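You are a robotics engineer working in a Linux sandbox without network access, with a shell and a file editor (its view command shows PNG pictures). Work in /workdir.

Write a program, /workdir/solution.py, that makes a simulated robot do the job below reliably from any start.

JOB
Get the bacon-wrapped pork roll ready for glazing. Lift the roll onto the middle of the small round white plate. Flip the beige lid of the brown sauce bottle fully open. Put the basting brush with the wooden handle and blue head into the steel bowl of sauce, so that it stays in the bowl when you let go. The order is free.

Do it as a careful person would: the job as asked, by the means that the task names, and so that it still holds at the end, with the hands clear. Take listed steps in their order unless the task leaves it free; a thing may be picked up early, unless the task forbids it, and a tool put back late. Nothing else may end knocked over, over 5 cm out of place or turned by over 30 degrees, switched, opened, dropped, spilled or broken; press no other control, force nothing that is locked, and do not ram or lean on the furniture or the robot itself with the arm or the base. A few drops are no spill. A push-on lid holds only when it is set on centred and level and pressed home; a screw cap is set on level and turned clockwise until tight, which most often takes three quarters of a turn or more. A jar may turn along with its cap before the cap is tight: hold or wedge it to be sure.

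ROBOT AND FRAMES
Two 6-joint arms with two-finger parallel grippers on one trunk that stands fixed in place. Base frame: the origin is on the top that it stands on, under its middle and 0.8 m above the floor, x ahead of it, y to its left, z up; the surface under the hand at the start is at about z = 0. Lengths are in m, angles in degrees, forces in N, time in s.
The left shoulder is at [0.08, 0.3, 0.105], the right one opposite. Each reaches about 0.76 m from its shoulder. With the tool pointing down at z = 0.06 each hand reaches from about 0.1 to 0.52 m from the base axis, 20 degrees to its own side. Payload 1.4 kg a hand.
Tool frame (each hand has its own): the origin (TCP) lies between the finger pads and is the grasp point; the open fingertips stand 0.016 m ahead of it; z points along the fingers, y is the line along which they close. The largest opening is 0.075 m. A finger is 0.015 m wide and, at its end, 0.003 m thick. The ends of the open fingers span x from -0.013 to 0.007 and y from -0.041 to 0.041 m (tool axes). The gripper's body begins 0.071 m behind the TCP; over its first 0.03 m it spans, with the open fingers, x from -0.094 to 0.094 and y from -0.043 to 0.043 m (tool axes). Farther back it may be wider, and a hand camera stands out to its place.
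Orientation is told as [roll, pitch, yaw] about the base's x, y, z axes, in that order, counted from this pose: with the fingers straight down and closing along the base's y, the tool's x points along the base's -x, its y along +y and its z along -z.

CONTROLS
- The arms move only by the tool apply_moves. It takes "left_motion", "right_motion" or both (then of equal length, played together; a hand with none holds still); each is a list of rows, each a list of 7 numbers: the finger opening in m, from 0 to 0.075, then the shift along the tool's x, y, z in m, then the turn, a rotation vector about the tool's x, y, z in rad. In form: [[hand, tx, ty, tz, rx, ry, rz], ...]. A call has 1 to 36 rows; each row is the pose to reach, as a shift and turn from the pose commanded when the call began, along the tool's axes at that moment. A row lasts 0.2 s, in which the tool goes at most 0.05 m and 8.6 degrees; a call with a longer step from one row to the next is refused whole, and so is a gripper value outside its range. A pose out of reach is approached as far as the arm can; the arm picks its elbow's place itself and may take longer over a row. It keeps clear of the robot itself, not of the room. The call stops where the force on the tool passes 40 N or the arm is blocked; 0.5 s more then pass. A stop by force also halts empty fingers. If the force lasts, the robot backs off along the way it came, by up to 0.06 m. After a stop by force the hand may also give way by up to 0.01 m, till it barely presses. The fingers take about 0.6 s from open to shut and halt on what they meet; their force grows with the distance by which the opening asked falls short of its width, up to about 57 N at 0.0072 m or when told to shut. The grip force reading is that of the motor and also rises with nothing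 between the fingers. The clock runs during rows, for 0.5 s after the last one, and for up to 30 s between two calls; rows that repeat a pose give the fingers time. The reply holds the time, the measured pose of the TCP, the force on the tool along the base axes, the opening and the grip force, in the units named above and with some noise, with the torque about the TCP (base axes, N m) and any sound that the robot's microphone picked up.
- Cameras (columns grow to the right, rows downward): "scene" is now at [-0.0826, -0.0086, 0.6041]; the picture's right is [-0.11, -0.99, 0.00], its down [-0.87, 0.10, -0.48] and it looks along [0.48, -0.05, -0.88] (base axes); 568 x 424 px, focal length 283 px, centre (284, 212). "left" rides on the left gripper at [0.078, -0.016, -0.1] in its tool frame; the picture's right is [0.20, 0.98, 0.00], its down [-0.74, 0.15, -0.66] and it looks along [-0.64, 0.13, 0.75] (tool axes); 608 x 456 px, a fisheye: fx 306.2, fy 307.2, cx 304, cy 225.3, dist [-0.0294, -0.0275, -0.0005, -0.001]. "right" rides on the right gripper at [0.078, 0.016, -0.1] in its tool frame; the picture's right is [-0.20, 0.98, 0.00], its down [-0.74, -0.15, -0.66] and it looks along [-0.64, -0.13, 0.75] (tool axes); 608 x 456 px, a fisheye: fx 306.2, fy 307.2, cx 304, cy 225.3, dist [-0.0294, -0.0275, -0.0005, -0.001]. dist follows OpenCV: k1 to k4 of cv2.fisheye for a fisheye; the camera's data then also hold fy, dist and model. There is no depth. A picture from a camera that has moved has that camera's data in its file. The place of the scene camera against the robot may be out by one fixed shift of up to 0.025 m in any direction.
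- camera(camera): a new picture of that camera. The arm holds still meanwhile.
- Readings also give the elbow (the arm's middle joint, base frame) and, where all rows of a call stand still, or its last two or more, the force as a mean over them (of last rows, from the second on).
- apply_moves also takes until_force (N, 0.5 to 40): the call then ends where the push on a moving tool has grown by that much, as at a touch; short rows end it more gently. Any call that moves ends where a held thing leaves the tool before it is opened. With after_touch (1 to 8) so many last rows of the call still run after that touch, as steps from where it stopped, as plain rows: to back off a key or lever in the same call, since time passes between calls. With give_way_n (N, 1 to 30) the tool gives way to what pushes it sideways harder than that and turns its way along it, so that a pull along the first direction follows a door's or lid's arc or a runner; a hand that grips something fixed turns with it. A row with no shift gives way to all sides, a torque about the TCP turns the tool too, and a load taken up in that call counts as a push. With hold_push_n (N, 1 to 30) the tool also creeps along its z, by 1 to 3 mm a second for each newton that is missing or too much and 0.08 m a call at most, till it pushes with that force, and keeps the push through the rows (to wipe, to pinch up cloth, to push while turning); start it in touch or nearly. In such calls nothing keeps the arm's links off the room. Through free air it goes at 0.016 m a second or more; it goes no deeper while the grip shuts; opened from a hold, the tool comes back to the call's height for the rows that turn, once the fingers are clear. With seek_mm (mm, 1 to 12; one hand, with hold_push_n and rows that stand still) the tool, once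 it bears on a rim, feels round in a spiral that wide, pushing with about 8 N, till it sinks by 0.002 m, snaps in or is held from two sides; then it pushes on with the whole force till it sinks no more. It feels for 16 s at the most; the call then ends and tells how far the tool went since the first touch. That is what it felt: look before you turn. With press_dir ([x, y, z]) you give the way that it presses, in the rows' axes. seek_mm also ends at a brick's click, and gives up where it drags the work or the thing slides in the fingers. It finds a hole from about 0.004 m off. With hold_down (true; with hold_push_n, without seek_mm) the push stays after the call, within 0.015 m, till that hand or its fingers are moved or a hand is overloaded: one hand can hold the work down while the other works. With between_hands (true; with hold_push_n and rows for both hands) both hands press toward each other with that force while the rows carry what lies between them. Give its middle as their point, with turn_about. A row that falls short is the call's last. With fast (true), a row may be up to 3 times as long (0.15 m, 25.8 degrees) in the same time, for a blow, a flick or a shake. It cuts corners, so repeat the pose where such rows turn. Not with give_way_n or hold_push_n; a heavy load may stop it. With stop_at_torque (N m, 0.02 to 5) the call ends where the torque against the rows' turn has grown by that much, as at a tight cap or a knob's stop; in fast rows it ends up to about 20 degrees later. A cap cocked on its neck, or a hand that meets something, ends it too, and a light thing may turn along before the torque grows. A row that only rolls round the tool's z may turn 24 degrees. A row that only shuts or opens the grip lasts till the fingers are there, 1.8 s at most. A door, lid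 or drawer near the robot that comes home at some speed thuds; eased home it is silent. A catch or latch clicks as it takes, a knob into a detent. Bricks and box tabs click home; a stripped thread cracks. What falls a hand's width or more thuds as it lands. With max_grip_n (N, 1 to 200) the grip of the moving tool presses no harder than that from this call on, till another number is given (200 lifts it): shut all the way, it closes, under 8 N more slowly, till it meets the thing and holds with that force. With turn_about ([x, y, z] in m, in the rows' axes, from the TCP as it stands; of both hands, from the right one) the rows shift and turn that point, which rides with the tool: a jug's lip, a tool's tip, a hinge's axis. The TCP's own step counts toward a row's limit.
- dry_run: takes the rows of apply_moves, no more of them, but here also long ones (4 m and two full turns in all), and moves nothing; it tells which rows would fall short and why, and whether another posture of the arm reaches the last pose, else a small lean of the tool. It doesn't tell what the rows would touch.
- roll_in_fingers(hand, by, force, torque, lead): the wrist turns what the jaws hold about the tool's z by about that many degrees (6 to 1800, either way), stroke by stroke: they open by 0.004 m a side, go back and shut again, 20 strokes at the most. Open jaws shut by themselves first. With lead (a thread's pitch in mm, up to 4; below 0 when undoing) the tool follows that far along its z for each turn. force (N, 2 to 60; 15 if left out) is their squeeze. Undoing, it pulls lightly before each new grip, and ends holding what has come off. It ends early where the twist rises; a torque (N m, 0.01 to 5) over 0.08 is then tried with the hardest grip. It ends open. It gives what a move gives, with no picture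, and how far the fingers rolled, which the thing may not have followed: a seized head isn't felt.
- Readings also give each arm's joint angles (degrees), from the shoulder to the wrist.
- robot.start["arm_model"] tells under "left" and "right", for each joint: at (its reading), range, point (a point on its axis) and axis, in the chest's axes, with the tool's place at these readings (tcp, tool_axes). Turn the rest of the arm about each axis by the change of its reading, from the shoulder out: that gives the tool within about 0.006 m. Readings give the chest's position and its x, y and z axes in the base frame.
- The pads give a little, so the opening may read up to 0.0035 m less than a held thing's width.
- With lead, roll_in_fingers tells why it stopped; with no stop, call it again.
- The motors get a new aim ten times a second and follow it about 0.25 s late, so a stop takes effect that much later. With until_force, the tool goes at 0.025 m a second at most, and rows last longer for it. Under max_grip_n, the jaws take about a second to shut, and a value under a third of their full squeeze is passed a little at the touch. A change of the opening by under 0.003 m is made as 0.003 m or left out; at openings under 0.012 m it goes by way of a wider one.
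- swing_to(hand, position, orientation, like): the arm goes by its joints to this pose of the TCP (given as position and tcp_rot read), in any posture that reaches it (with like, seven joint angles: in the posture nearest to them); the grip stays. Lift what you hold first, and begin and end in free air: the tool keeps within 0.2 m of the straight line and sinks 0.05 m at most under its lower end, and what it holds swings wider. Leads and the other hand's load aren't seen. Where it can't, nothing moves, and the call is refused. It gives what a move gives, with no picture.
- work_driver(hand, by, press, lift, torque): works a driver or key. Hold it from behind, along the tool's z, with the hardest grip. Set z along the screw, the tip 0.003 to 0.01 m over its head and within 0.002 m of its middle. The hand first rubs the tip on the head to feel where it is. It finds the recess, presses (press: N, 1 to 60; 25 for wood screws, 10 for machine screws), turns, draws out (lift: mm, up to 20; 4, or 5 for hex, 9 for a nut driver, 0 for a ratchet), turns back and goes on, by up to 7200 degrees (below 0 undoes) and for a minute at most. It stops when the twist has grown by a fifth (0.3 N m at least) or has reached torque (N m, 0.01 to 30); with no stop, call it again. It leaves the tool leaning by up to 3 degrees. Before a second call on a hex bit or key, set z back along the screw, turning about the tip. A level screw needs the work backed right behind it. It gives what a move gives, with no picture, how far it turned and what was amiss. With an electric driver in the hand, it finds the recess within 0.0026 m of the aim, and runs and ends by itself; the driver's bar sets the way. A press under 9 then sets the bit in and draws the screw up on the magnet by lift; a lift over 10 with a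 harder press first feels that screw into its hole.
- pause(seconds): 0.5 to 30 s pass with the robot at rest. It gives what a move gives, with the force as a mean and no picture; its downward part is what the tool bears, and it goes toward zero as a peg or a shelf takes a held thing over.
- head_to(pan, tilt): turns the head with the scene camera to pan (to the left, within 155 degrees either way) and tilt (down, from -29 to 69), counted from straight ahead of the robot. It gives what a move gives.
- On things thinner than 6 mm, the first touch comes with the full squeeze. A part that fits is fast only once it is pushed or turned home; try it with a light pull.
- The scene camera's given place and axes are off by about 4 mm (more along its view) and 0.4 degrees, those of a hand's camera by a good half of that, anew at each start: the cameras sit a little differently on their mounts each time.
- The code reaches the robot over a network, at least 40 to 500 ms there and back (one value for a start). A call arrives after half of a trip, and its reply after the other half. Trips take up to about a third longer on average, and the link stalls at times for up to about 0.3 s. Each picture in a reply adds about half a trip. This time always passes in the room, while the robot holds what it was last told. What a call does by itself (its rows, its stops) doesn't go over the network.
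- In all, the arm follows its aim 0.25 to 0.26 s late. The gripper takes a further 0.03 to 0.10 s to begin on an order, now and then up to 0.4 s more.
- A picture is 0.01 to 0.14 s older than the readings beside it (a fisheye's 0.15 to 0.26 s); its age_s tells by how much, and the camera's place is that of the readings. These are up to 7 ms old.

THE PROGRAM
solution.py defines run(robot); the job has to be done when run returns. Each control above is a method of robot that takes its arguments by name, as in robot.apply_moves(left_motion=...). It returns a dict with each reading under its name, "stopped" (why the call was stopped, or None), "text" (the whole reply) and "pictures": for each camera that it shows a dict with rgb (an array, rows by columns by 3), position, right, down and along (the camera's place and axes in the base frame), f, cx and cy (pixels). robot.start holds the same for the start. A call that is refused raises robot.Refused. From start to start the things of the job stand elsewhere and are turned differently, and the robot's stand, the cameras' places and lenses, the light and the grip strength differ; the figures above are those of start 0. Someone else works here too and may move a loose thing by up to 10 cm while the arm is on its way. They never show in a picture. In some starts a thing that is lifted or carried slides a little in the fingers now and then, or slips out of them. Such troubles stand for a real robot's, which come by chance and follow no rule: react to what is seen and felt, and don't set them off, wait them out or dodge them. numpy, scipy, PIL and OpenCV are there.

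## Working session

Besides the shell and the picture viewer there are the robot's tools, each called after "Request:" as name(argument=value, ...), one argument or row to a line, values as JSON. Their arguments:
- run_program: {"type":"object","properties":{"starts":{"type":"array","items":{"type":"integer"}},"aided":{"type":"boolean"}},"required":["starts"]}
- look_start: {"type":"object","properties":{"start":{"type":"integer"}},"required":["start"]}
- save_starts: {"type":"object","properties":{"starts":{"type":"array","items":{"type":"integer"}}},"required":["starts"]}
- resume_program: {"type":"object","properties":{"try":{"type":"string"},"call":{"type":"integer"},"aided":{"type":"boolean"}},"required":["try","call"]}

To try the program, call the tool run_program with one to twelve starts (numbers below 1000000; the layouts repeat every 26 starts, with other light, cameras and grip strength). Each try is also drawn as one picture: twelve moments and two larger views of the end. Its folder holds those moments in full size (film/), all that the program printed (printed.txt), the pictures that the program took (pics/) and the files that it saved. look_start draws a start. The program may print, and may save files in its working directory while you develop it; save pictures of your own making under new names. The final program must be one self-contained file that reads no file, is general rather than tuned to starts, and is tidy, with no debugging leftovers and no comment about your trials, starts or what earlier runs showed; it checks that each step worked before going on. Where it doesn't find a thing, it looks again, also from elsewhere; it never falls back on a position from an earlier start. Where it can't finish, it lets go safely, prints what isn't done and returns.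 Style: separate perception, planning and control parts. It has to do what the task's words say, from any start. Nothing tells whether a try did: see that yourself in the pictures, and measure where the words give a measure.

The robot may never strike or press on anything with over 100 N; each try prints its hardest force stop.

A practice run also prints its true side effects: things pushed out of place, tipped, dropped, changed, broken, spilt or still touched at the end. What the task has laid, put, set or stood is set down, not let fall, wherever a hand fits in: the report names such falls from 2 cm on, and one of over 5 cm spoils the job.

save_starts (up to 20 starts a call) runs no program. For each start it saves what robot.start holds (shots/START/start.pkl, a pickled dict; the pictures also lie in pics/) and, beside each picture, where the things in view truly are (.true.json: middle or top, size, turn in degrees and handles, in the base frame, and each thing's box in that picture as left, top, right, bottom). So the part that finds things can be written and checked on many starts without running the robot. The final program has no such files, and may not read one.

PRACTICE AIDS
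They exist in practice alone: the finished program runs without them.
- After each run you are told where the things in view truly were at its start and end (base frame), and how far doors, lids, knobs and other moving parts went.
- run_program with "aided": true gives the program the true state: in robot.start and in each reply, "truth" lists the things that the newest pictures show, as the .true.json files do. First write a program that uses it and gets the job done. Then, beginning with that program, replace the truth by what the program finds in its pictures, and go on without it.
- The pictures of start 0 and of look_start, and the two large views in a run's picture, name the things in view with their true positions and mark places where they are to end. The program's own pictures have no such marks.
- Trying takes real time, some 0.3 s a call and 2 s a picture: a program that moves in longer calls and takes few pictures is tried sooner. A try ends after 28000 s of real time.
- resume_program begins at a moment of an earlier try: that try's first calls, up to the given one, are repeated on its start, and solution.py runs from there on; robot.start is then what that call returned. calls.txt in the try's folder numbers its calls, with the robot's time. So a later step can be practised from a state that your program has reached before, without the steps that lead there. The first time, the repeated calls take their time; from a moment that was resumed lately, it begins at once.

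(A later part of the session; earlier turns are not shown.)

Request:
run_program(
  starts=[59,62,63,64,65,66,67,68,69,70,71,72],
)

```text
start 59: the program ran to its end; ended at 246 s after 124 calls; force stops 0; side effects: none; picture: runs/032_start59/film.png
truly, at the start (base frame, m): bacon-wrapped pork roll middle [0.438, 0.184, 0.043]; side plate top [0.38, -0.12, 0.006], turned -90.0 degrees; sauce flip lid middle [0.239, 0.0, 0.191], turned to -0.0 degrees (shut 0.0, open 150.0); pastry brush middle [0.251, -0.271, 0.022], turned -92.0 degrees; steel sauce bowl middle [0.44, -0.285, 0.026], turned -90.0 degrees; slab of sliced bacon middle [0.354, 0.374, 0.026]; black sifter cap middle [0.542, 0.348, 0.145], turned -90.0 degrees; barbecue rub shaker middle [0.542, 0.348, 0.086], turned -90.0 degrees; bacon wrapper middle [0.346, 0.398, 0.018], its own corners [[0.187, 0.44, 0.023], [0.229, 0.268, 0.0], [0.525, 0.365, 0.02], [0.382, 0.496, 0.07]], 99% lying open; clear zip bag middle [0.466, 0.187, 0.02], its own corners [[0.355, 0.335, 0.02], [0.329, 0.063, 0.02], [0.578, 0.039, 0.02], [0.604, 0.311, 0.02]], 100% lying open; ham slice middle [0.487, -0.437, 0.003], its own corners [[0.437, -0.387, 0.003], [0.437, -0.487, 0.003], [0.537, -0.487, 0.003], [0.537, -0.387, 0.003]], 100% lying open; side plate middle [0.38, -0.12, 0.01], turned -90.0 degrees; pounded pork cutlet middle [0.376, -0.486, 0.007]; white prep tray middle [0.485, -0.49, 0.008], turned -90.0 degrees; tongs middle [0.268, -0.486, 0.015], turned -90.0 degrees; bamboo cutting board middle [0.59, 0.187, 0.01], turned -92.0 degrees
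truly, at the end (base frame, m): bacon-wrapped pork roll middle [0.378, -0.121, 0.029]; side plate top [0.38, -0.12, 0.006], turned -90.0 degrees; sauce flip lid middle [0.281, 0.001, 0.195], turned to 150.0 degrees (shut 0.0, open 150.0); pastry brush middle [0.439, -0.23, 0.058], turned -88.0 degrees; steel sauce bowl middle [0.44, -0.285, 0.026], turned -90.0 degrees; slab of sliced bacon middle [0.354, 0.374, 0.026]; bacon wrapper middle [0.346, 0.398, 0.018], its own corners [[0.187, 0.44, 0.023], [0.229, 0.268, 0.0], [0.525, 0.365, 0.02], [0.382, 0.496, 0.07]], 99% lying open; shaker flap middle [0.539, 0.342, 0.167], turned to 62.0 degrees (shut 0.0, open 130.0); tongs middle [0.268, -0.486, 0.015], turned -90.0 degrees; black sifter cap middle [0.542, 0.348, 0.145], turned -90.0 degrees; pounded pork cutlet middle [0.376, -0.486, 0.007]; barbecue rub shaker middle [0.542, 0.348, 0.086], turned -90.0 degrees; clear zip bag middle [0.466, 0.187, 0.02], its own corners [[0.355, 0.335, 0.02], [0.329, 0.062, 0.02], [0.578, 0.039, 0.02], [0.603, 0.312, 0.02]], 100% lying open; side plate middle [0.38, -0.12, 0.01], turned -90.0 degrees; ham slice middle [0.487, -0.437, 0.003], its own corners [[0.437, -0.387, 0.003], [0.437, -0.487, 0.003], [0.537, -0.487, 0.003], [0.537, -0.387, 0.003]], 100% lying open; barbecue sauce bottle middle [0.239, 0.0, 0.093], turned -89.0 degrees
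truly, parts that move: sauce flip lid turns from 0 (shut) to 150 (open) degrees: -0 at the start, -0 to 150 on the way, 150 at the end; shaker flap turns from 0 (shut) to 130 (open) degrees: 62 at the start, 62 to 62 on the way, 62 at the end
All three steps are done.

start 62: the program ran to its end; ended at 249 s after 125 calls; force stops 0; side effects: none; picture: runs/032_start62/film.png
truly, at the start (base frame, m): bacon-wrapped pork roll middle [0.438, 0.184, 0.043]; side plate top [0.38, -0.12, 0.006], turned -90.0 degrees; sauce flip lid middle [0.239, 0.0, 0.191], turned to -0.0 degrees (shut 0.0, open 150.0); pastry brush middle [0.251, -0.271, 0.022], turned -92.0 degrees; steel sauce bowl middle [0.44, -0.285, 0.026], turned -90.0 degrees; slab of sliced bacon middle [0.354, 0.374, 0.026]; black sifter cap middle [0.542, 0.348, 0.145], turned -90.0 degrees; barbecue rub shaker middle [0.542, 0.348, 0.086], turned -90.0 degrees; bacon wrapper middle [0.346, 0.398, 0.018], its own corners [[0.187, 0.44, 0.023], [0.229, 0.268, 0.0], [0.525, 0.365, 0.02], [0.382, 0.496, 0.07]], 99% lying open; clear zip bag middle [0.466, 0.187, 0.02], its own corners [[0.355, 0.335, 0.02], [0.329, 0.063, 0.02], [0.578, 0.039, 0.02], [0.604, 0.311, 0.02]], 100% lying open; ham slice middle [0.487, -0.437, 0.003], its own corners [[0.437, -0.387, 0.003], [0.437, -0.487, 0.003], [0.537, -0.487, 0.003], [0.537, -0.387, 0.003]], 100% lying open; side plate middle [0.38, -0.12, 0.01], turned -90.0 degrees; pounded pork cutlet middle [0.376, -0.486, 0.007]; white prep tray middle [0.485, -0.49, 0.008], turned -90.0 degrees; tongs middle [0.268, -0.486, 0.015], turned -90.0 degrees; bamboo cutting board middle [0.59, 0.187, 0.01], turned -92.0 degrees
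truly, at the end (base frame, m): bacon-wrapped pork roll middle [0.378, -0.12, 0.029]; side plate top [0.38, -0.12, 0.006], turned -90.0 degrees; sauce flip lid middle [0.281, 0.001, 0.195], turned to 150.0 degrees (shut 0.0, open 150.0); pastry brush middle [0.44, -0.23, 0.057], turned -88.0 degrees; steel sauce bowl middle [0.44, -0.285, 0.026], turned -90.0 degrees; slab of sliced bacon middle [0.354, 0.374, 0.026]; bacon wrapper middle [0.346, 0.398, 0.018], its own corners [[0.187, 0.44, 0.023], [0.229, 0.268, 0.0], [0.525, 0.365, 0.02], [0.382, 0.496, 0.07]], 99% lying open; shaker flap middle [0.539, 0.342, 0.167], turned to 62.0 degrees (shut 0.0, open 130.0); tongs middle [0.268, -0.486, 0.015], turned -90.0 degrees; black sifter cap middle [0.542, 0.348, 0.145], turned -90.0 degrees; pounded pork cutlet middle [0.376, -0.486, 0.007]; barbecue rub shaker middle [0.542, 0.348, 0.086], turned -90.0 degrees; clear zip bag middle [0.466, 0.187, 0.02], its own corners [[0.354, 0.335, 0.02], [0.329, 0.062, 0.02], [0.578, 0.039, 0.02], [0.603, 0.312, 0.02]], 100% lying open; side plate middle [0.38, -0.12, 0.01], turned -90.0 degrees; ham slice middle [0.487, -0.437, 0.003], its own corners [[0.437, -0.387, 0.003], [0.437, -0.487, 0.003], [0.537, -0.487, 0.003], [0.537, -0.387, 0.003]], 100% lying open; barbecue sauce bottle middle [0.24, 0.0, 0.093], turned -90.0 degrees
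truly, parts that move: sauce flip lid turns from 0 (shut) to 150 (open) degrees: -0 at the start, -0 to 150 on the way, 150 at the end; shaker flap turns from 0 (shut) to 130 (open) degrees: 62 at the start, 62 to 62 on the way, 62 at the end
All three steps are done.

start 63: the program ran to its end; ended at 240 s after 122 calls; force stops 0; side effects: none; picture: runs/032_start63/film.png
truly, at the start (base frame, m): bacon-wrapped pork roll middle [0.438, 0.234, 0.043]; side plate top [0.38, -0.07, 0.006], turned -90.0 degrees; sauce flip lid middle [0.239, 0.05, 0.191], turned to -0.0 degrees (shut 0.0, open 150.0); pastry brush middle [0.251, -0.221, 0.022], turned -92.0 degrees; steel sauce bowl middle [0.44, -0.235, 0.026], turned -90.0 degrees; clear zip bag middle [0.466, 0.237, 0.02], its own corners [[0.355, 0.385, 0.02], [0.329, 0.113, 0.02], [0.578, 0.089, 0.02], [0.604, 0.361, 0.02]], 100% lying open; slab of sliced bacon middle [0.354, 0.424, 0.026]; black sifter cap middle [0.542, 0.398, 0.145], turned -90.0 degrees; ham slice middle [0.487, -0.387, 0.003], its own corners [[0.437, -0.337, 0.003], [0.437, -0.437, 0.003], [0.537, -0.437, 0.003], [0.537, -0.337, 0.003]], 100% lying open; barbecue rub shaker middle [0.542, 0.398, 0.086], turned -90.0 degrees; pounded pork cutlet middle [0.376, -0.436, 0.007]; bacon wrapper middle [0.346, 0.448, 0.018], its own corners [[0.187, 0.49, 0.023], [0.229, 0.318, 0.0], [0.525, 0.415, 0.02], [0.382, 0.546, 0.07]], 99% lying open; white prep tray middle [0.485, -0.44, 0.008], turned -90.0 degrees; tongs middle [0.268, -0.436, 0.015], turned -90.0 degrees; bamboo cutting board middle [0.59, 0.237, 0.01], turned -92.0 degrees; Swiss cheese slice middle [0.487, -0.495, 0.003], its own corners [[0.442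, -0.45, 0.003], [0.442, -0.54, 0.003], [0.532, -0.54, 0.003], [0.532, -0.45, 0.003]], 100% lying open
truly, at the end (base frame, m): bacon-wrapped pork roll middle [0.381, -0.074, 0.029]; side plate top [0.38, -0.07, 0.006], turned -90.0 degrees; sauce flip lid middle [0.283, 0.048, 0.195], turned to 150.0 degrees (shut 0.0, open 150.0); pastry brush middle [0.439, -0.181, 0.057], turned -88.0 degrees; steel sauce bowl middle [0.44, -0.235, 0.026], turned -90.0 degrees; slab of sliced bacon middle [0.354, 0.424, 0.026]; tongs middle [0.268, -0.436, 0.015], turned -90.0 degrees; bacon wrapper middle [0.346, 0.448, 0.018], its own corners [[0.187, 0.49, 0.023], [0.229, 0.318, 0.0], [0.525, 0.415, 0.02], [0.382, 0.546, 0.07]], 99% lying open; shaker flap middle [0.539, 0.392, 0.167], turned to 62.0 degrees (shut 0.0, open 130.0); pounded pork cutlet middle [0.376, -0.436, 0.007]; black sifter cap middle [0.542, 0.398, 0.145], turned -90.0 degrees; barbecue sauce bottle middle [0.242, 0.049, 0.093], turned -92.0 degrees; clear zip bag middle [0.466, 0.237, 0.02], its own corners [[0.355, 0.385, 0.02], [0.329, 0.112, 0.02], [0.578, 0.089, 0.02], [0.604, 0.361, 0.02]], 100% lying open; ham slice middle [0.487, -0.387, 0.003], its own corners [[0.437, -0.337, 0.003], [0.437, -0.437, 0.003], [0.537, -0.437, 0.003], [0.537, -0.337, 0.003]], 100% lying open; barbecue rub shaker middle [0.542, 0.398, 0.086], turned -90.0 degrees; white prep tray middle [0.485, -0.44, 0.008], turned -90.0 degrees
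truly, parts that move: sauce flip lid turns from 0 (shut) to 150 (open) degrees: -0 at the start, -0 to 150 on the way, 150 at the end; shaker flap turns from 0 (shut) to 130 (open) degrees: 62 at the start, 62 to 62 on the way, 62 at the end
All three steps are done.

start 64: the program ran to its end; ended at 296 s after 135 calls; force stops 0; side effects: none; picture: runs/032_start64/film.png
truly, at the start (base frame, m): bacon-wrapped pork roll middle [0.438, 0.284, 0.043]; side plate top [0.38, -0.02, 0.006], turned -90.0 degrees; sauce flip lid middle [0.239, 0.1, 0.191], turned to -0.0 degrees (shut 0.0, open 150.0); pastry brush middle [0.251, -0.171, 0.022], turned -92.0 degrees; steel sauce bowl middle [0.44, -0.185, 0.026], turned -90.0 degrees; clear zip bag middle [0.466, 0.287, 0.02], its own corners [[0.355, 0.435, 0.02], [0.329, 0.163, 0.02], [0.578, 0.139, 0.02], [0.604, 0.411, 0.02]], 100% lying open; pounded pork cutlet middle [0.376, -0.386, 0.007]; ham slice middle [0.487, -0.337, 0.003], its own corners [[0.437, -0.287, 0.003], [0.437, -0.387, 0.003], [0.537, -0.387, 0.003], [0.537, -0.287, 0.003]], 100% lying open; white prep tray middle [0.485, -0.39, 0.008], turned -90.0 degrees; tongs middle [0.268, -0.386, 0.015], turned -90.0 degrees; shaker flap middle [0.539, 0.442, 0.167], turned to 62.0 degrees (shut 0.0, open 130.0); black sifter cap middle [0.542, 0.448, 0.145], turned -90.0 degrees; slab of sliced bacon middle [0.354, 0.474, 0.026]; Swiss cheese slice middle [0.487, -0.445, 0.003], its own corners [[0.442, -0.4, 0.003], [0.442, -0.49, 0.003], [0.532, -0.49, 0.003], [0.532, -0.4, 0.003]], 100% lying open; barbecue rub shaker middle [0.542, 0.448, 0.086], turned -90.0 degrees; bamboo cutting board middle [0.59, 0.287, 0.01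], turned -92.0 degrees
truly, at the end (base frame, m): bacon-wrapped pork roll middle [0.38, -0.024, 0.029]; side plate top [0.38, -0.02, 0.006], turned -90.0 degrees; sauce flip lid middle [0.282, 0.099, 0.195], turned to 150.0 degrees (shut 0.0, open 150.0); pastry brush middle [0.449, -0.13, 0.057], turned -98.0 degrees; steel sauce bowl middle [0.44, -0.185, 0.026], turned -90.0 degrees; tongs middle [0.268, -0.386, 0.015], turned -90.0 degrees; barbecue sauce bottle middle [0.24, 0.099, 0.093], turned -90.0 degrees; pounded pork cutlet middle [0.376, -0.386, 0.007]; slab of sliced bacon middle [0.354, 0.474, 0.026]; bacon wrapper middle [0.346, 0.498, 0.018], its own corners [[0.187, 0.54, 0.023], [0.229, 0.368, 0.0], [0.525, 0.465, 0.02], [0.382, 0.596, 0.07]], 99% lying open; shaker flap middle [0.539, 0.442, 0.167], turned to 62.0 degrees (shut 0.0, open 130.0); clear zip bag middle [0.465, 0.287, 0.02], its own corners [[0.355, 0.436, 0.02], [0.327, 0.163, 0.02], [0.575, 0.137, 0.02], [0.604, 0.41, 0.02]], 100% lying open; black sifter cap middle [0.542, 0.448, 0.145], turned -90.0 degrees; ham slice middle [0.487, -0.337, 0.003], its own corners [[0.437, -0.287, 0.003], [0.437, -0.387, 0.003], [0.537, -0.387, 0.003], [0.537, -0.287, 0.003]], 100% lying open; white prep tray middle [0.485, -0.39, 0.008], turned -90.0 degrees; barbecue rub shaker middle [0.542, 0.448, 0.086], turned -90.0 degrees
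truly, parts that move: sauce flip lid turns from 0 (shut) to 150 (open) degrees: -0 at the start, -0 to 150 on the way, 150 at the end; shaker flap turns from 0 (shut) to 130 (open) degrees: 62 at the start, 62 to 62 on the way, 62 at the end
Brush into the bowl: the right arm was stopped: stopped in row 5 (right hand): the held thing left the tool; the commanded pose is now the measured one.
All three steps are done.

start 65: the program ran to its end; ended at 276 s after 125 calls; force stops 0; side effects: none; picture: runs/032_start65/film.png
truly, at the start (base frame, m): bacon-wrapped pork roll middle [0.438, 0.184, 0.043]; side plate top [0.38, -0.12, 0.006], turned -90.0 degrees; sauce flip lid middle [0.239, 0.0, 0.191], turned to -0.0 degrees (shut 0.0, open 150.0); pastry brush middle [0.251, -0.271, 0.022], turned -92.0 degrees; steel sauce bowl middle [0.44, -0.285, 0.026], turned -90.0 degrees; slab of sliced bacon middle [0.354, 0.374, 0.026]; bacon wrapper middle [0.346, 0.398, 0.018], its own corners [[0.187, 0.44, 0.023], [0.229, 0.268, 0.0], [0.525, 0.365, 0.02], [0.382, 0.496, 0.07]], 99% lying open; barbecue rub shaker middle [0.542, 0.348, 0.086], turned -90.0 degrees; clear zip bag middle [0.466, 0.187, 0.02], its own corners [[0.355, 0.335, 0.02], [0.329, 0.063, 0.02], [0.578, 0.039, 0.02], [0.604, 0.311, 0.02]], 100% lying open; ham slice middle [0.487, -0.437, 0.003], its own corners [[0.437, -0.387, 0.003], [0.437, -0.487, 0.003], [0.537, -0.487, 0.003], [0.537, -0.387, 0.003]], 100% lying open; side plate middle [0.38, -0.12, 0.01], turned -90.0 degrees; pounded pork cutlet middle [0.376, -0.486, 0.007]; bamboo cutting board middle [0.59, 0.187, 0.01], turned -92.0 degrees; white prep tray middle [0.485, -0.49, 0.008], turned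 -90.0 degrees; tongs middle [0.268, -0.486, 0.015], turned -90.0 degrees; bacon rasher middle [0.57, -0.49, 0.003], its own corners [[0.551, -0.383, 0.003], [0.552, -0.593, 0.003], [0.581, -0.597, 0.003], [0.584, -0.387, 0.003]], 100% lying open
truly, at the end (base frame, m): bacon-wrapped pork roll middle [0.378, -0.122, 0.029]; side plate top [0.38, -0.12, 0.006], turned -90.0 degrees; sauce flip lid middle [0.28, 0.001, 0.195], turned to 150.0 degrees (shut 0.0, open 150.0); pastry brush middle [0.451, -0.233, 0.057], turned -103.0 degrees; steel sauce bowl middle [0.44, -0.285, 0.026], turned -90.0 degrees; slab of sliced bacon middle [0.354, 0.374, 0.026]; bacon wrapper middle [0.346, 0.398, 0.018], its own corners [[0.187, 0.44, 0.023], [0.229, 0.268, 0.0], [0.525, 0.365, 0.02], [0.382, 0.496, 0.07]], 99% lying open; shaker flap middle [0.539, 0.342, 0.167], turned to 62.0 degrees (shut 0.0, open 130.0); tongs middle [0.268, -0.486, 0.015], turned -90.0 degrees; black sifter cap middle [0.542, 0.348, 0.145], turned -90.0 degrees; barbecue rub shaker middle [0.542, 0.348, 0.086], turned -90.0 degrees; pounded pork cutlet middle [0.376, -0.486, 0.007]; clear zip bag middle [0.466, 0.187, 0.02], its own corners [[0.354, 0.335, 0.02], [0.329, 0.062, 0.02], [0.577, 0.039, 0.02], [0.603, 0.311, 0.02]], 100% lying open; side plate middle [0.38, -0.12, 0.01], turned -90.0 degrees; barbecue sauce bottle middle [0.239, 0.001, 0.093], turned -89.0 degrees; ham slice middle [0.487, -0.437, 0.003], its own corners [[0.437, -0.387, 0.003], [0.437, -0.487, 0.003], [0.537, -0.487, 0.003], [0.537, -0.387, 0.003]], 100% lying open
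truly, parts that move: sauce flip lid turns from 0 (shut) to 150 (open) degrees: -0 at the start, -0 to 150 on the way, 150 at the end; shaker flap turns from 0 (shut) to 130 (open) degrees: 62 at the start, 62 to 62 on the way, 62 at the end
All three steps are done.

start 66: the program ran to its end; ended at 232 s after 125 calls; force stops 0; side effects: none; picture: runs/032_start66/film.png
truly, at the start (base frame, m): bacon-wrapped pork roll middle [0.438, 0.234, 0.043]; side plate top [0.38, -0.07, 0.006], turned -90.0 degrees; sauce flip lid middle [0.239, 0.05, 0.191], turned to -0.0 degrees (shut 0.0, open 150.0); pastry brush middle [0.251, -0.221, 0.022], turned -92.0 degrees; steel sauce bowl middle [0.44, -0.235, 0.026], turned -90.0 degrees; clear zip bag middle [0.466, 0.237, 0.02], its own corners [[0.355, 0.385, 0.02], [0.329, 0.113, 0.02], [0.578, 0.089, 0.02], [0.604, 0.361, 0.02]], 100% lying open; slab of sliced bacon middle [0.354, 0.424, 0.026]; shaker flap middle [0.539, 0.392, 0.167], turned to 62.0 degrees (shut 0.0, open 130.0); barbecue rub shaker middle [0.542, 0.398, 0.086], turned -90.0 degrees; black sifter cap middle [0.542, 0.398, 0.145], turned -90.0 degrees; ham slice middle [0.487, -0.387, 0.003], its own corners [[0.437, -0.337, 0.003], [0.437, -0.437, 0.003], [0.537, -0.437, 0.003], [0.537, -0.337, 0.003]], 100% lying open; bacon wrapper middle [0.346, 0.448, 0.018], its own corners [[0.187, 0.49, 0.023], [0.229, 0.318, 0.0], [0.525, 0.415, 0.02], [0.382, 0.546, 0.07]], 99% lying open; pounded pork cutlet middle [0.376, -0.436, 0.007]; white prep tray middle [0.485, -0.44, 0.008], turned -90.0 degrees; tongs middle [0.268, -0.436, 0.015], turned -90.0 degrees; bamboo cutting board middle [0.59, 0.237, 0.01], turned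 -92.0 degrees
truly, at the end (base frame, m): bacon-wrapped pork roll middle [0.38, -0.074, 0.029]; side plate top [0.38, -0.07, 0.006], turned -90.0 degrees; sauce flip lid middle [0.281, 0.05, 0.195], turned to 150.0 degrees (shut 0.0, open 150.0); pastry brush middle [0.442, -0.18, 0.057], turned -91.0 degrees; steel sauce bowl middle [0.44, -0.235, 0.026], turned -90.0 degrees; slab of sliced bacon middle [0.354, 0.424, 0.026]; tongs middle [0.268, -0.436, 0.015], turned -90.0 degrees; bacon wrapper middle [0.346, 0.448, 0.018], its own corners [[0.187, 0.49, 0.023], [0.229, 0.318, 0.0], [0.525, 0.415, 0.02], [0.382, 0.546, 0.07]], 99% lying open; shaker flap middle [0.539, 0.392, 0.167], turned to 62.0 degrees (shut 0.0, open 130.0); black sifter cap middle [0.542, 0.398, 0.145], turned -90.0 degrees; pounded pork cutlet middle [0.376, -0.436, 0.007]; clear zip bag middle [0.465, 0.237, 0.02], its own corners [[0.354, 0.385, 0.02], [0.328, 0.112, 0.02], [0.577, 0.088, 0.02], [0.603, 0.361, 0.02]], 100% lying open; barbecue sauce bottle middle [0.239, 0.05, 0.093], turned -91.0 degrees; barbecue rub shaker middle [0.542, 0.398, 0.086], turned -90.0 degrees; ham slice middle [0.487, -0.387, 0.003], its own corners [[0.437, -0.337, 0.003], [0.437, -0.437, 0.003], [0.537, -0.437, 0.003], [0.537, -0.337, 0.003]], 100% lying open; white prep tray middle [0.485, -0.44, 0.008], turned -90.0 degrees
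truly, parts that move: sauce flip lid turns from 0 (shut) to 150 (open) degrees: -0 at the start, -0 to 150 on the way, 150 at the end; shaker flap turns from 0 (shut) to 130 (open) degrees: 62 at the start, 62 to 62 on the way, 62 at the end
All three steps are done.

start 67: the program ran to its end; ended at 221 s after 130 calls; force stops 0; side effects: none; picture: runs/032_start67/film.png
truly, at the start (base frame, m): bacon-wrapped pork roll middle [0.438, 0.284, 0.043]; side plate top [0.38, -0.02, 0.006], turned -90.0 degrees; sauce flip lid middle [0.239, 0.1, 0.191], turned to -0.0 degrees (shut 0.0, open 150.0); pastry brush middle [0.251, -0.171, 0.022], turned -92.0 degrees; steel sauce bowl middle [0.44, -0.185, 0.026], turned -90.0 degrees; clear zip bag middle [0.466, 0.287, 0.02], its own corners [[0.355, 0.435, 0.02], [0.329, 0.163, 0.02], [0.578, 0.139, 0.02], [0.604, 0.411, 0.02]], 100% lying open; pounded pork cutlet middle [0.376, -0.386, 0.007]; ham slice middle [0.487, -0.337, 0.003], its own corners [[0.437, -0.287, 0.003], [0.437, -0.387, 0.003], [0.537, -0.387, 0.003], [0.537, -0.287, 0.003]], 100% lying open; white prep tray middle [0.485, -0.39, 0.008], turned -90.0 degrees; tongs middle [0.268, -0.386, 0.015], turned -90.0 degrees; slab of sliced bacon middle [0.354, 0.474, 0.026]; shaker flap middle [0.539, 0.442, 0.167], turned to 62.0 degrees (shut 0.0, open 130.0); barbecue rub shaker middle [0.542, 0.448, 0.086], turned -90.0 degrees; black sifter cap middle [0.542, 0.448, 0.145], turned -90.0 degrees; Swiss cheese slice middle [0.487, -0.445, 0.003], its own corners [[0.442, -0.4, 0.003], [0.442, -0.49, 0.003], [0.532, -0.49, 0.003], [0.532, -0.4, 0.003]], 100% lying open; bamboo cutting board middle [0.59, 0.287, 0.01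], turned -92.0 degrees
truly, at the end (base frame, m): bacon-wrapped pork roll middle [0.38, -0.026, 0.029]; side plate top [0.38, -0.02, 0.006], turned -90.0 degrees; sauce flip lid middle [0.283, 0.1, 0.195], turned to 150.0 degrees (shut 0.0, open 150.0); pastry brush middle [0.442, -0.132, 0.057], turned -92.0 degrees; steel sauce bowl middle [0.44, -0.185, 0.026], turned -90.0 degrees; tongs middle [0.268, -0.386, 0.015], turned -90.0 degrees; barbecue sauce bottle middle [0.242, 0.099, 0.093], turned -89.0 degrees; pounded pork cutlet middle [0.376, -0.386, 0.007]; slab of sliced bacon middle [0.354, 0.474, 0.026]; shaker flap middle [0.539, 0.442, 0.167], turned to 62.0 degrees (shut 0.0, open 130.0); clear zip bag middle [0.466, 0.287, 0.02], its own corners [[0.355, 0.435, 0.02], [0.329, 0.163, 0.02], [0.578, 0.139, 0.02], [0.604, 0.411, 0.02]], 100% lying open; bacon wrapper middle [0.346, 0.498, 0.018], its own corners [[0.187, 0.54, 0.023], [0.229, 0.368, 0.0], [0.525, 0.465, 0.02], [0.382, 0.596, 0.07]], 99% lying open; black sifter cap middle [0.542, 0.448, 0.145], turned -90.0 degrees; barbecue rub shaker middle [0.542, 0.448, 0.086], turned -90.0 degrees; ham slice middle [0.487, -0.337, 0.003], its own corners [[0.437, -0.287, 0.003], [0.437, -0.387, 0.003], [0.537, -0.387, 0.003], [0.537, -0.287, 0.003]], 100% lying open; white prep tray middle [0.485, -0.39, 0.008], turned -90.0 degrees
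truly, parts that move: sauce flip lid turns from 0 (shut) to 150 (open) degrees: -0 at the start, -0 to 150 on the way, 150 at the end; shaker flap turns from 0 (shut) to 130 (open) degrees: 62 at the start, 62 to 62 on the way, 62 at the end
All three steps are done.

start 68: the program ran to its end; ended at 229 s after 122 calls; force stops 0; side effects: none; picture: runs/032_start68/film.png
truly, at the start (base frame, m): bacon-wrapped pork roll middle [0.438, 0.184, 0.043]; side plate top [0.38, -0.12, 0.006], turned -90.0 degrees; sauce flip lid middle [0.239, 0.0, 0.191], turned to -0.0 degrees (shut 0.0, open 150.0); pastry brush middle [0.251, -0.271, 0.022], turned -92.0 degrees; steel sauce bowl middle [0.44, -0.285, 0.026], turned -90.0 degrees; slab of sliced bacon middle [0.354, 0.374, 0.026]; black sifter cap middle [0.542, 0.348, 0.145], turned -90.0 degrees; barbecue rub shaker middle [0.542, 0.348, 0.086], turned -90.0 degrees; bacon wrapper middle [0.346, 0.398, 0.018], its own corners [[0.187, 0.44, 0.023], [0.229, 0.268, 0.0], [0.525, 0.365, 0.02], [0.382, 0.496, 0.07]], 99% lying open; clear zip bag middle [0.466, 0.187, 0.02], its own corners [[0.355, 0.335, 0.02], [0.329, 0.063, 0.02], [0.578, 0.039, 0.02], [0.604, 0.311, 0.02]], 100% lying open; ham slice middle [0.487, -0.437, 0.003], its own corners [[0.437, -0.387, 0.003], [0.437, -0.487, 0.003], [0.537, -0.487, 0.003], [0.537, -0.387, 0.003]], 100% lying open; side plate middle [0.38, -0.12, 0.01], turned -90.0 degrees; pounded pork cutlet middle [0.376, -0.486, 0.007]; white prep tray middle [0.485, -0.49, 0.008], turned -90.0 degrees; tongs middle [0.268, -0.486, 0.015], turned -90.0 degrees; bamboo cutting board middle [0.59, 0.187, 0.01], turned -92.0 degrees
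truly, at the end (base frame, m): bacon-wrapped pork roll middle [0.378, -0.12, 0.029]; side plate top [0.38, -0.12, 0.006], turned -90.0 degrees; sauce flip lid middle [0.281, 0.001, 0.195], turned to 150.0 degrees (shut 0.0, open 150.0); pastry brush middle [0.451, -0.231, 0.058], turned -100.0 degrees; steel sauce bowl middle [0.44, -0.285, 0.026], turned -90.0 degrees; slab of sliced bacon middle [0.354, 0.374, 0.026]; bacon wrapper middle [0.346, 0.398, 0.018], its own corners [[0.187, 0.44, 0.023], [0.229, 0.268, 0.0], [0.525, 0.365, 0.02], [0.382, 0.496, 0.07]], 99% lying open; shaker flap middle [0.539, 0.342, 0.167], turned to 62.0 degrees (shut 0.0, open 130.0); tongs middle [0.268, -0.486, 0.015], turned -90.0 degrees; black sifter cap middle [0.542, 0.348, 0.145], turned -90.0 degrees; pounded pork cutlet middle [0.376, -0.486, 0.007]; barbecue rub shaker middle [0.542, 0.348, 0.086], turned -90.0 degrees; clear zip bag middle [0.466, 0.187, 0.02], its own corners [[0.355, 0.336, 0.02], [0.328, 0.063, 0.02], [0.577, 0.038, 0.02], [0.604, 0.311, 0.02]], 100% lying open; side plate middle [0.38, -0.12, 0.01], turned -90.0 degrees; barbecue sauce bottle middle [0.239, 0.0, 0.093], turned -89.0 degrees; ham slice middle [0.487, -0.437, 0.003], its own corners [[0.437, -0.387, 0.003], [0.437, -0.487, 0.003], [0.537, -0.487, 0.003], [0.537, -0.387, 0.003]], 100% lying open
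truly, parts that move: sauce flip lid turns from 0 (shut) to 150 (open) degrees: -0 at the start, -0 to 150 on the way, 150 at the end; shaker flap turns from 0 (shut) to 130 (open) degrees: 62 at the start, 62 to 62 on the way, 62 at the end
All three steps are done.

start 69: the program ran to its end; ended at 255 s after 124 calls; force stops 0; side effects: none; picture: runs/032_start69/film.png
truly, at the start (base frame, m): bacon-wrapped pork roll middle [0.438, 0.234, 0.043]; side plate top [0.38, -0.07, 0.006], turned -90.0 degrees; sauce flip lid middle [0.239, 0.05, 0.191], turned to -0.0 degrees (shut 0.0, open 150.0); pastry brush middle [0.251, -0.221, 0.022], turned -92.0 degrees; steel sauce bowl middle [0.44, -0.235, 0.026], turned -90.0 degrees; clear zip bag middle [0.466, 0.237, 0.02], its own corners [[0.355, 0.385, 0.02], [0.329, 0.113, 0.02], [0.578, 0.089, 0.02], [0.604, 0.361, 0.02]], 100% lying open; slab of sliced bacon middle [0.354, 0.424, 0.026]; shaker flap middle [0.539, 0.392, 0.167], turned to 62.0 degrees (shut 0.0, open 130.0); black sifter cap middle [0.542, 0.398, 0.145], turned -90.0 degrees; ham slice middle [0.487, -0.387, 0.003], its own corners [[0.437, -0.337, 0.003], [0.437, -0.437, 0.003], [0.537, -0.437, 0.003], [0.537, -0.337, 0.003]], 100% lying open; barbecue rub shaker middle [0.542, 0.398, 0.086], turned -90.0 degrees; pounded pork cutlet middle [0.376, -0.436, 0.007]; bacon wrapper middle [0.346, 0.448, 0.018], its own corners [[0.187, 0.49, 0.023], [0.229, 0.318, 0.0], [0.525, 0.415, 0.02], [0.382, 0.546, 0.07]], 99% lying open; white prep tray middle [0.485, -0.44, 0.008], turned -90.0 degrees; tongs middle [0.268, -0.436, 0.015], turned -90.0 degrees; bamboo cutting board middle [0.59, 0.237, 0.01], turned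 -92.0 degrees
truly, at the end (base frame, m): bacon-wrapped pork roll middle [0.378, -0.067, 0.029]; side plate top [0.38, -0.07, 0.006], turned -90.0 degrees; sauce flip lid middle [0.281, 0.049, 0.195], turned to 150.0 degrees (shut 0.0, open 150.0); pastry brush middle [0.441, -0.18, 0.057], turned -92.0 degrees; steel sauce bowl middle [0.44, -0.235, 0.026], turned -90.0 degrees; tongs middle [0.268, -0.436, 0.015], turned -90.0 degrees; slab of sliced bacon middle [0.354, 0.424, 0.026]; bacon wrapper middle [0.346, 0.448, 0.018], its own corners [[0.187, 0.49, 0.023], [0.229, 0.318, 0.0], [0.525, 0.415, 0.02], [0.382, 0.546, 0.07]], 99% lying open; shaker flap middle [0.539, 0.392, 0.167], turned to 62.0 degrees (shut 0.0, open 130.0); pounded pork cutlet middle [0.376, -0.436, 0.007]; black sifter cap middle [0.542, 0.398, 0.145], turned -90.0 degrees; barbecue sauce bottle middle [0.24, 0.05, 0.093], turned -91.0 degrees; clear zip bag middle [0.466, 0.237, 0.02], its own corners [[0.355, 0.385, 0.02], [0.328, 0.113, 0.02], [0.577, 0.088, 0.02], [0.604, 0.361, 0.02]], 100% lying open; barbecue rub shaker middle [0.542, 0.398, 0.086], turned -90.0 degrees; ham slice middle [0.487, -0.387, 0.003], its own corners [[0.437, -0.337, 0.003], [0.437, -0.437, 0.003], [0.537, -0.437, 0.003], [0.537, -0.337, 0.003]], 100% lying open; white prep tray middle [0.485, -0.44, 0.008], turned -90.0 degrees
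truly, parts that move: sauce flip lid turns from 0 (shut) to 150 (open) degrees: -0 at the start, -0 to 150 on the way, 150 at the end; shaker flap turns from 0 (shut) to 130 (open) degrees: 62 at the start, 62 to 62 on the way, 62 at the end
All three steps are done.

start 70: the program ran to its end; ended at 281 s after 137 calls; force stops 0; side effects: none; picture: runs/032_start70/film.png
truly, at the start (base frame, m): bacon-wrapped pork roll middle [0.438, 0.284, 0.043]; side plate top [0.38, -0.02, 0.006], turned -90.0 degrees; sauce flip lid middle [0.239, 0.1, 0.191], turned to -0.0 degrees (shut 0.0, open 150.0); pastry brush middle [0.251, -0.171, 0.022], turned -92.0 degrees; steel sauce bowl middle [0.44, -0.185, 0.026], turned -90.0 degrees; clear zip bag middle [0.466, 0.287, 0.02], its own corners [[0.355, 0.435, 0.02], [0.329, 0.163, 0.02], [0.578, 0.139, 0.02], [0.604, 0.411, 0.02]], 100% lying open; pounded pork cutlet middle [0.376, -0.386, 0.007]; ham slice middle [0.487, -0.337, 0.003], its own corners [[0.437, -0.287, 0.003], [0.437, -0.387, 0.003], [0.537, -0.387, 0.003], [0.537, -0.287, 0.003]], 100% lying open; white prep tray middle [0.485, -0.39, 0.008], turned -90.0 degrees; tongs middle [0.268, -0.386, 0.015], turned -90.0 degrees; slab of sliced bacon middle [0.354, 0.474, 0.026]; shaker flap middle [0.539, 0.442, 0.167], turned to 62.0 degrees (shut 0.0, open 130.0); black sifter cap middle [0.542, 0.448, 0.145], turned -90.0 degrees; barbecue rub shaker middle [0.542, 0.448, 0.086], turned -90.0 degrees; Swiss cheese slice middle [0.487, -0.445, 0.003], its own corners [[0.442, -0.4, 0.003], [0.442, -0.49, 0.003], [0.532, -0.49, 0.003], [0.532, -0.4, 0.003]], 100% lying open; bamboo cutting board middle [0.59, 0.287, 0.01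], turned -92.0 degrees
truly, at the end (base frame, m): bacon-wrapped pork roll middle [0.379, -0.022, 0.029]; side plate top [0.38, -0.02, 0.006], turned -90.0 degrees; sauce flip lid middle [0.283, 0.101, 0.195], turned to 150.0 degrees (shut 0.0, open 150.0); pastry brush middle [0.469, -0.138, 0.057], turned -122.0 degrees; steel sauce bowl middle [0.44, -0.185, 0.026], turned -90.0 degrees; tongs middle [0.261, -0.386, 0.015], turned -87.0 degrees; barbecue sauce bottle middle [0.241, 0.101, 0.093], turned -89.0 degrees; slab of sliced bacon middle [0.354, 0.474, 0.026]; pounded pork cutlet middle [0.376, -0.386, 0.007]; shaker flap middle [0.539, 0.442, 0.167], turned to 62.0 degrees (shut 0.0, open 130.0); clear zip bag middle [0.466, 0.287, 0.02], its own corners [[0.355, 0.436, 0.02], [0.327, 0.163, 0.02], [0.576, 0.138, 0.02], [0.604, 0.41, 0.02]], 100% lying open; bacon wrapper middle [0.346, 0.498, 0.018], its own corners [[0.187, 0.54, 0.023], [0.229, 0.368, 0.0], [0.525, 0.465, 0.02], [0.382, 0.596, 0.07]], 99% lying open; black sifter cap middle [0.542, 0.448, 0.145], turned -90.0 degrees; barbecue rub shaker middle [0.542, 0.448, 0.086], turned -90.0 degrees; ham slice middle [0.487, -0.337, 0.003], its own corners [[0.437, -0.287, 0.003], [0.437, -0.387, 0.003], [0.537, -0.387, 0.003], [0.537, -0.287, 0.003]], 100% lying open; white prep tray middle [0.485, -0.39, 0.008], turned -90.0 degrees
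truly, parts that move: sauce flip lid turns from 0 (shut) to 150 (open) degrees: -0 at the start, -0 to 150 on the way, 150 at the end; shaker flap turns from 0 (shut) to 130 (open) degrees: 62 at the start, 62 to 62 on the way, 62 at the end
All three steps are done.

start 71: the program ran to its end; ended at 245 s after 125 calls; force stops 0; side effects: none; picture: runs/032_start71/film.png
truly, at the start (base frame, m): bacon-wrapped pork roll middle [0.438, 0.184, 0.043]; side plate top [0.38, -0.12, 0.006], turned -90.0 degrees; sauce flip lid middle [0.239, 0.0, 0.191], turned to -0.0 degrees (shut 0.0, open 150.0); pastry brush middle [0.251, -0.271, 0.022], turned -92.0 degrees; steel sauce bowl middle [0.44, -0.285, 0.026], turned -90.0 degrees; slab of sliced bacon middle [0.354, 0.374, 0.026]; bacon wrapper middle [0.346, 0.398, 0.018], its own corners [[0.187, 0.44, 0.023], [0.229, 0.268, 0.0], [0.525, 0.365, 0.02], [0.382, 0.496, 0.07]], 99% lying open; barbecue rub shaker middle [0.542, 0.348, 0.086], turned -90.0 degrees; clear zip bag middle [0.466, 0.187, 0.02], its own corners [[0.355, 0.335, 0.02], [0.329, 0.063, 0.02], [0.578, 0.039, 0.02], [0.604, 0.311, 0.02]], 100% lying open; ham slice middle [0.487, -0.437, 0.003], its own corners [[0.437, -0.387, 0.003], [0.437, -0.487, 0.003], [0.537, -0.487, 0.003], [0.537, -0.387, 0.003]], 100% lying open; side plate middle [0.38, -0.12, 0.01], turned -90.0 degrees; pounded pork cutlet middle [0.376, -0.486, 0.007]; bamboo cutting board middle [0.59, 0.187, 0.01], turned -92.0 degrees; white prep tray middle [0.485, -0.49, 0.008], turned -90.0 degrees; tongs middle [0.268, -0.486, 0.015], turned -90.0 degrees; bacon rasher middle [0.57, -0.49, 0.003], its own corners [[0.551, -0.383, 0.003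], [0.552, -0.593, 0.003], [0.581, -0.597, 0.003], [0.584, -0.387, 0.003]], 100% lying open
truly, at the end (base frame, m): bacon-wrapped pork roll middle [0.38, -0.124, 0.029]; side plate top [0.38, -0.12, 0.006], turned -90.0 degrees; sauce flip lid middle [0.281, 0.0, 0.195], turned to 150.0 degrees (shut 0.0, open 150.0); pastry brush middle [0.441, -0.23, 0.057], turned -92.0 degrees; steel sauce bowl middle [0.44, -0.285, 0.026], turned -90.0 degrees; slab of sliced bacon middle [0.354, 0.374, 0.026]; bacon wrapper middle [0.346, 0.398, 0.018], its own corners [[0.187, 0.44, 0.023], [0.229, 0.268, 0.0], [0.525, 0.365, 0.02], [0.382, 0.496, 0.07]], 99% lying open; shaker flap middle [0.539, 0.342, 0.167], turned to 62.0 degrees (shut 0.0, open 130.0); black sifter cap middle [0.542, 0.348, 0.145], turned -90.0 degrees; tongs middle [0.268, -0.486, 0.015], turned -90.0 degrees; barbecue rub shaker middle [0.542, 0.348, 0.086], turned -90.0 degrees; pounded pork cutlet middle [0.376, -0.486, 0.007]; clear zip bag middle [0.465, 0.187, 0.02], its own corners [[0.354, 0.335, 0.02], [0.327, 0.062, 0.02], [0.576, 0.038, 0.02], [0.603, 0.311, 0.02]], 100% lying open; side plate middle [0.38, -0.12, 0.01], turned -90.0 degrees; ham slice middle [0.487, -0.437, 0.003], its own corners [[0.437, -0.387, 0.003], [0.437, -0.487, 0.003], [0.537, -0.487, 0.003], [0.537, -0.387, 0.003]], 100% lying open; barbecue sauce bottle middle [0.24, 0.0, 0.093], turned -91.0 degrees
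truly, parts that move: sauce flip lid turns from 0 (shut) to 150 (open) degrees: -0 at the start, -0 to 150 on the way, 150 at the end; shaker flap turns from 0 (shut) to 130 (open) degrees: 62 at the start, 62 to 62 on the way, 62 at the end
All three steps are done.

start 72: the program ran to its end; ended at 229 s after 132 calls; force stops 0; side effects: none; picture: runs/032_start72/film.png
truly, at the start (base frame, m): bacon-wrapped pork roll middle [0.438, 0.234, 0.043]; side plate top [0.38, -0.07, 0.006], turned -90.0 degrees; sauce flip lid middle [0.239, 0.05, 0.191], turned to -0.0 degrees (shut 0.0, open 150.0); pastry brush middle [0.251, -0.221, 0.022], turned -92.0 degrees; steel sauce bowl middle [0.44, -0.235, 0.026], turned -90.0 degrees; clear zip bag middle [0.466, 0.237, 0.02], its own corners [[0.355, 0.385, 0.02], [0.329, 0.113, 0.02], [0.578, 0.089, 0.02], [0.604, 0.361, 0.02]], 100% lying open; slab of sliced bacon middle [0.354, 0.424, 0.026]; shaker flap middle [0.539, 0.392, 0.167], turned to 62.0 degrees (shut 0.0, open 130.0); black sifter cap middle [0.542, 0.398, 0.145], turned -90.0 degrees; ham slice middle [0.487, -0.387, 0.003], its own corners [[0.437, -0.337, 0.003], [0.437, -0.437, 0.003], [0.537, -0.437, 0.003], [0.537, -0.337, 0.003]], 100% lying open; barbecue rub shaker middle [0.542, 0.398, 0.086], turned -90.0 degrees; pounded pork cutlet middle [0.376, -0.436, 0.007]; bacon wrapper middle [0.346, 0.448, 0.018], its own corners [[0.187, 0.49, 0.023], [0.229, 0.318, 0.0], [0.525, 0.415, 0.02], [0.382, 0.546, 0.07]], 99% lying open; white prep tray middle [0.485, -0.44, 0.008], turned -90.0 degrees; tongs middle [0.268, -0.436, 0.015], turned -90.0 degrees; bamboo cutting board middle [0.59, 0.237, 0.01], turned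 -92.0 degrees
truly, at the end (base frame, m): bacon-wrapped pork roll middle [0.38, -0.073, 0.029]; side plate top [0.38, -0.07, 0.006], turned -90.0 degrees; sauce flip lid middle [0.281, 0.049, 0.195], turned to 150.0 degrees (shut 0.0, open 150.0); pastry brush middle [0.451, -0.181, 0.058], turned -101.0 degrees; steel sauce bowl middle [0.44, -0.235, 0.026], turned -90.0 degrees; tongs middle [0.268, -0.436, 0.015], turned -90.0 degrees; slab of sliced bacon middle [0.354, 0.424, 0.026]; bacon wrapper middle [0.346, 0.448, 0.018], its own corners [[0.187, 0.49, 0.023], [0.229, 0.318, 0.0], [0.525, 0.415, 0.02], [0.382, 0.546, 0.07]], 99% lying open; shaker flap middle [0.539, 0.392, 0.167], turned to 62.0 degrees (shut 0.0, open 130.0); pounded pork cutlet middle [0.376, -0.436, 0.007]; black sifter cap middle [0.542, 0.398, 0.145], turned -90.0 degrees; barbecue sauce bottle middle [0.24, 0.05, 0.093], turned -91.0 degrees; clear zip bag middle [0.466, 0.237, 0.02], its own corners [[0.355, 0.385, 0.02], [0.329, 0.113, 0.02], [0.578, 0.089, 0.02], [0.604, 0.361, 0.02]], 100% lying open; barbecue rub shaker middle [0.542, 0.398, 0.086], turned -90.0 degrees; ham slice middle [0.487, -0.387, 0.003], its own corners [[0.437, -0.337, 0.003], [0.437, -0.437, 0.003], [0.537, -0.437, 0.003], [0.537, -0.337, 0.003]], 100% lying open; white prep tray middle [0.485, -0.44, 0.008], turned -90.0 degrees
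truly, parts that move: sauce flip lid turns from 0 (shut) to 150 (open) degrees: -0 at the start, -0 to 150 on the way, 150 at the end; shaker flap turns from 0 (shut) to 130 (open) degrees: 62 at the start, 62 to 62 on the way, 62 at the end
All three steps are done.
```

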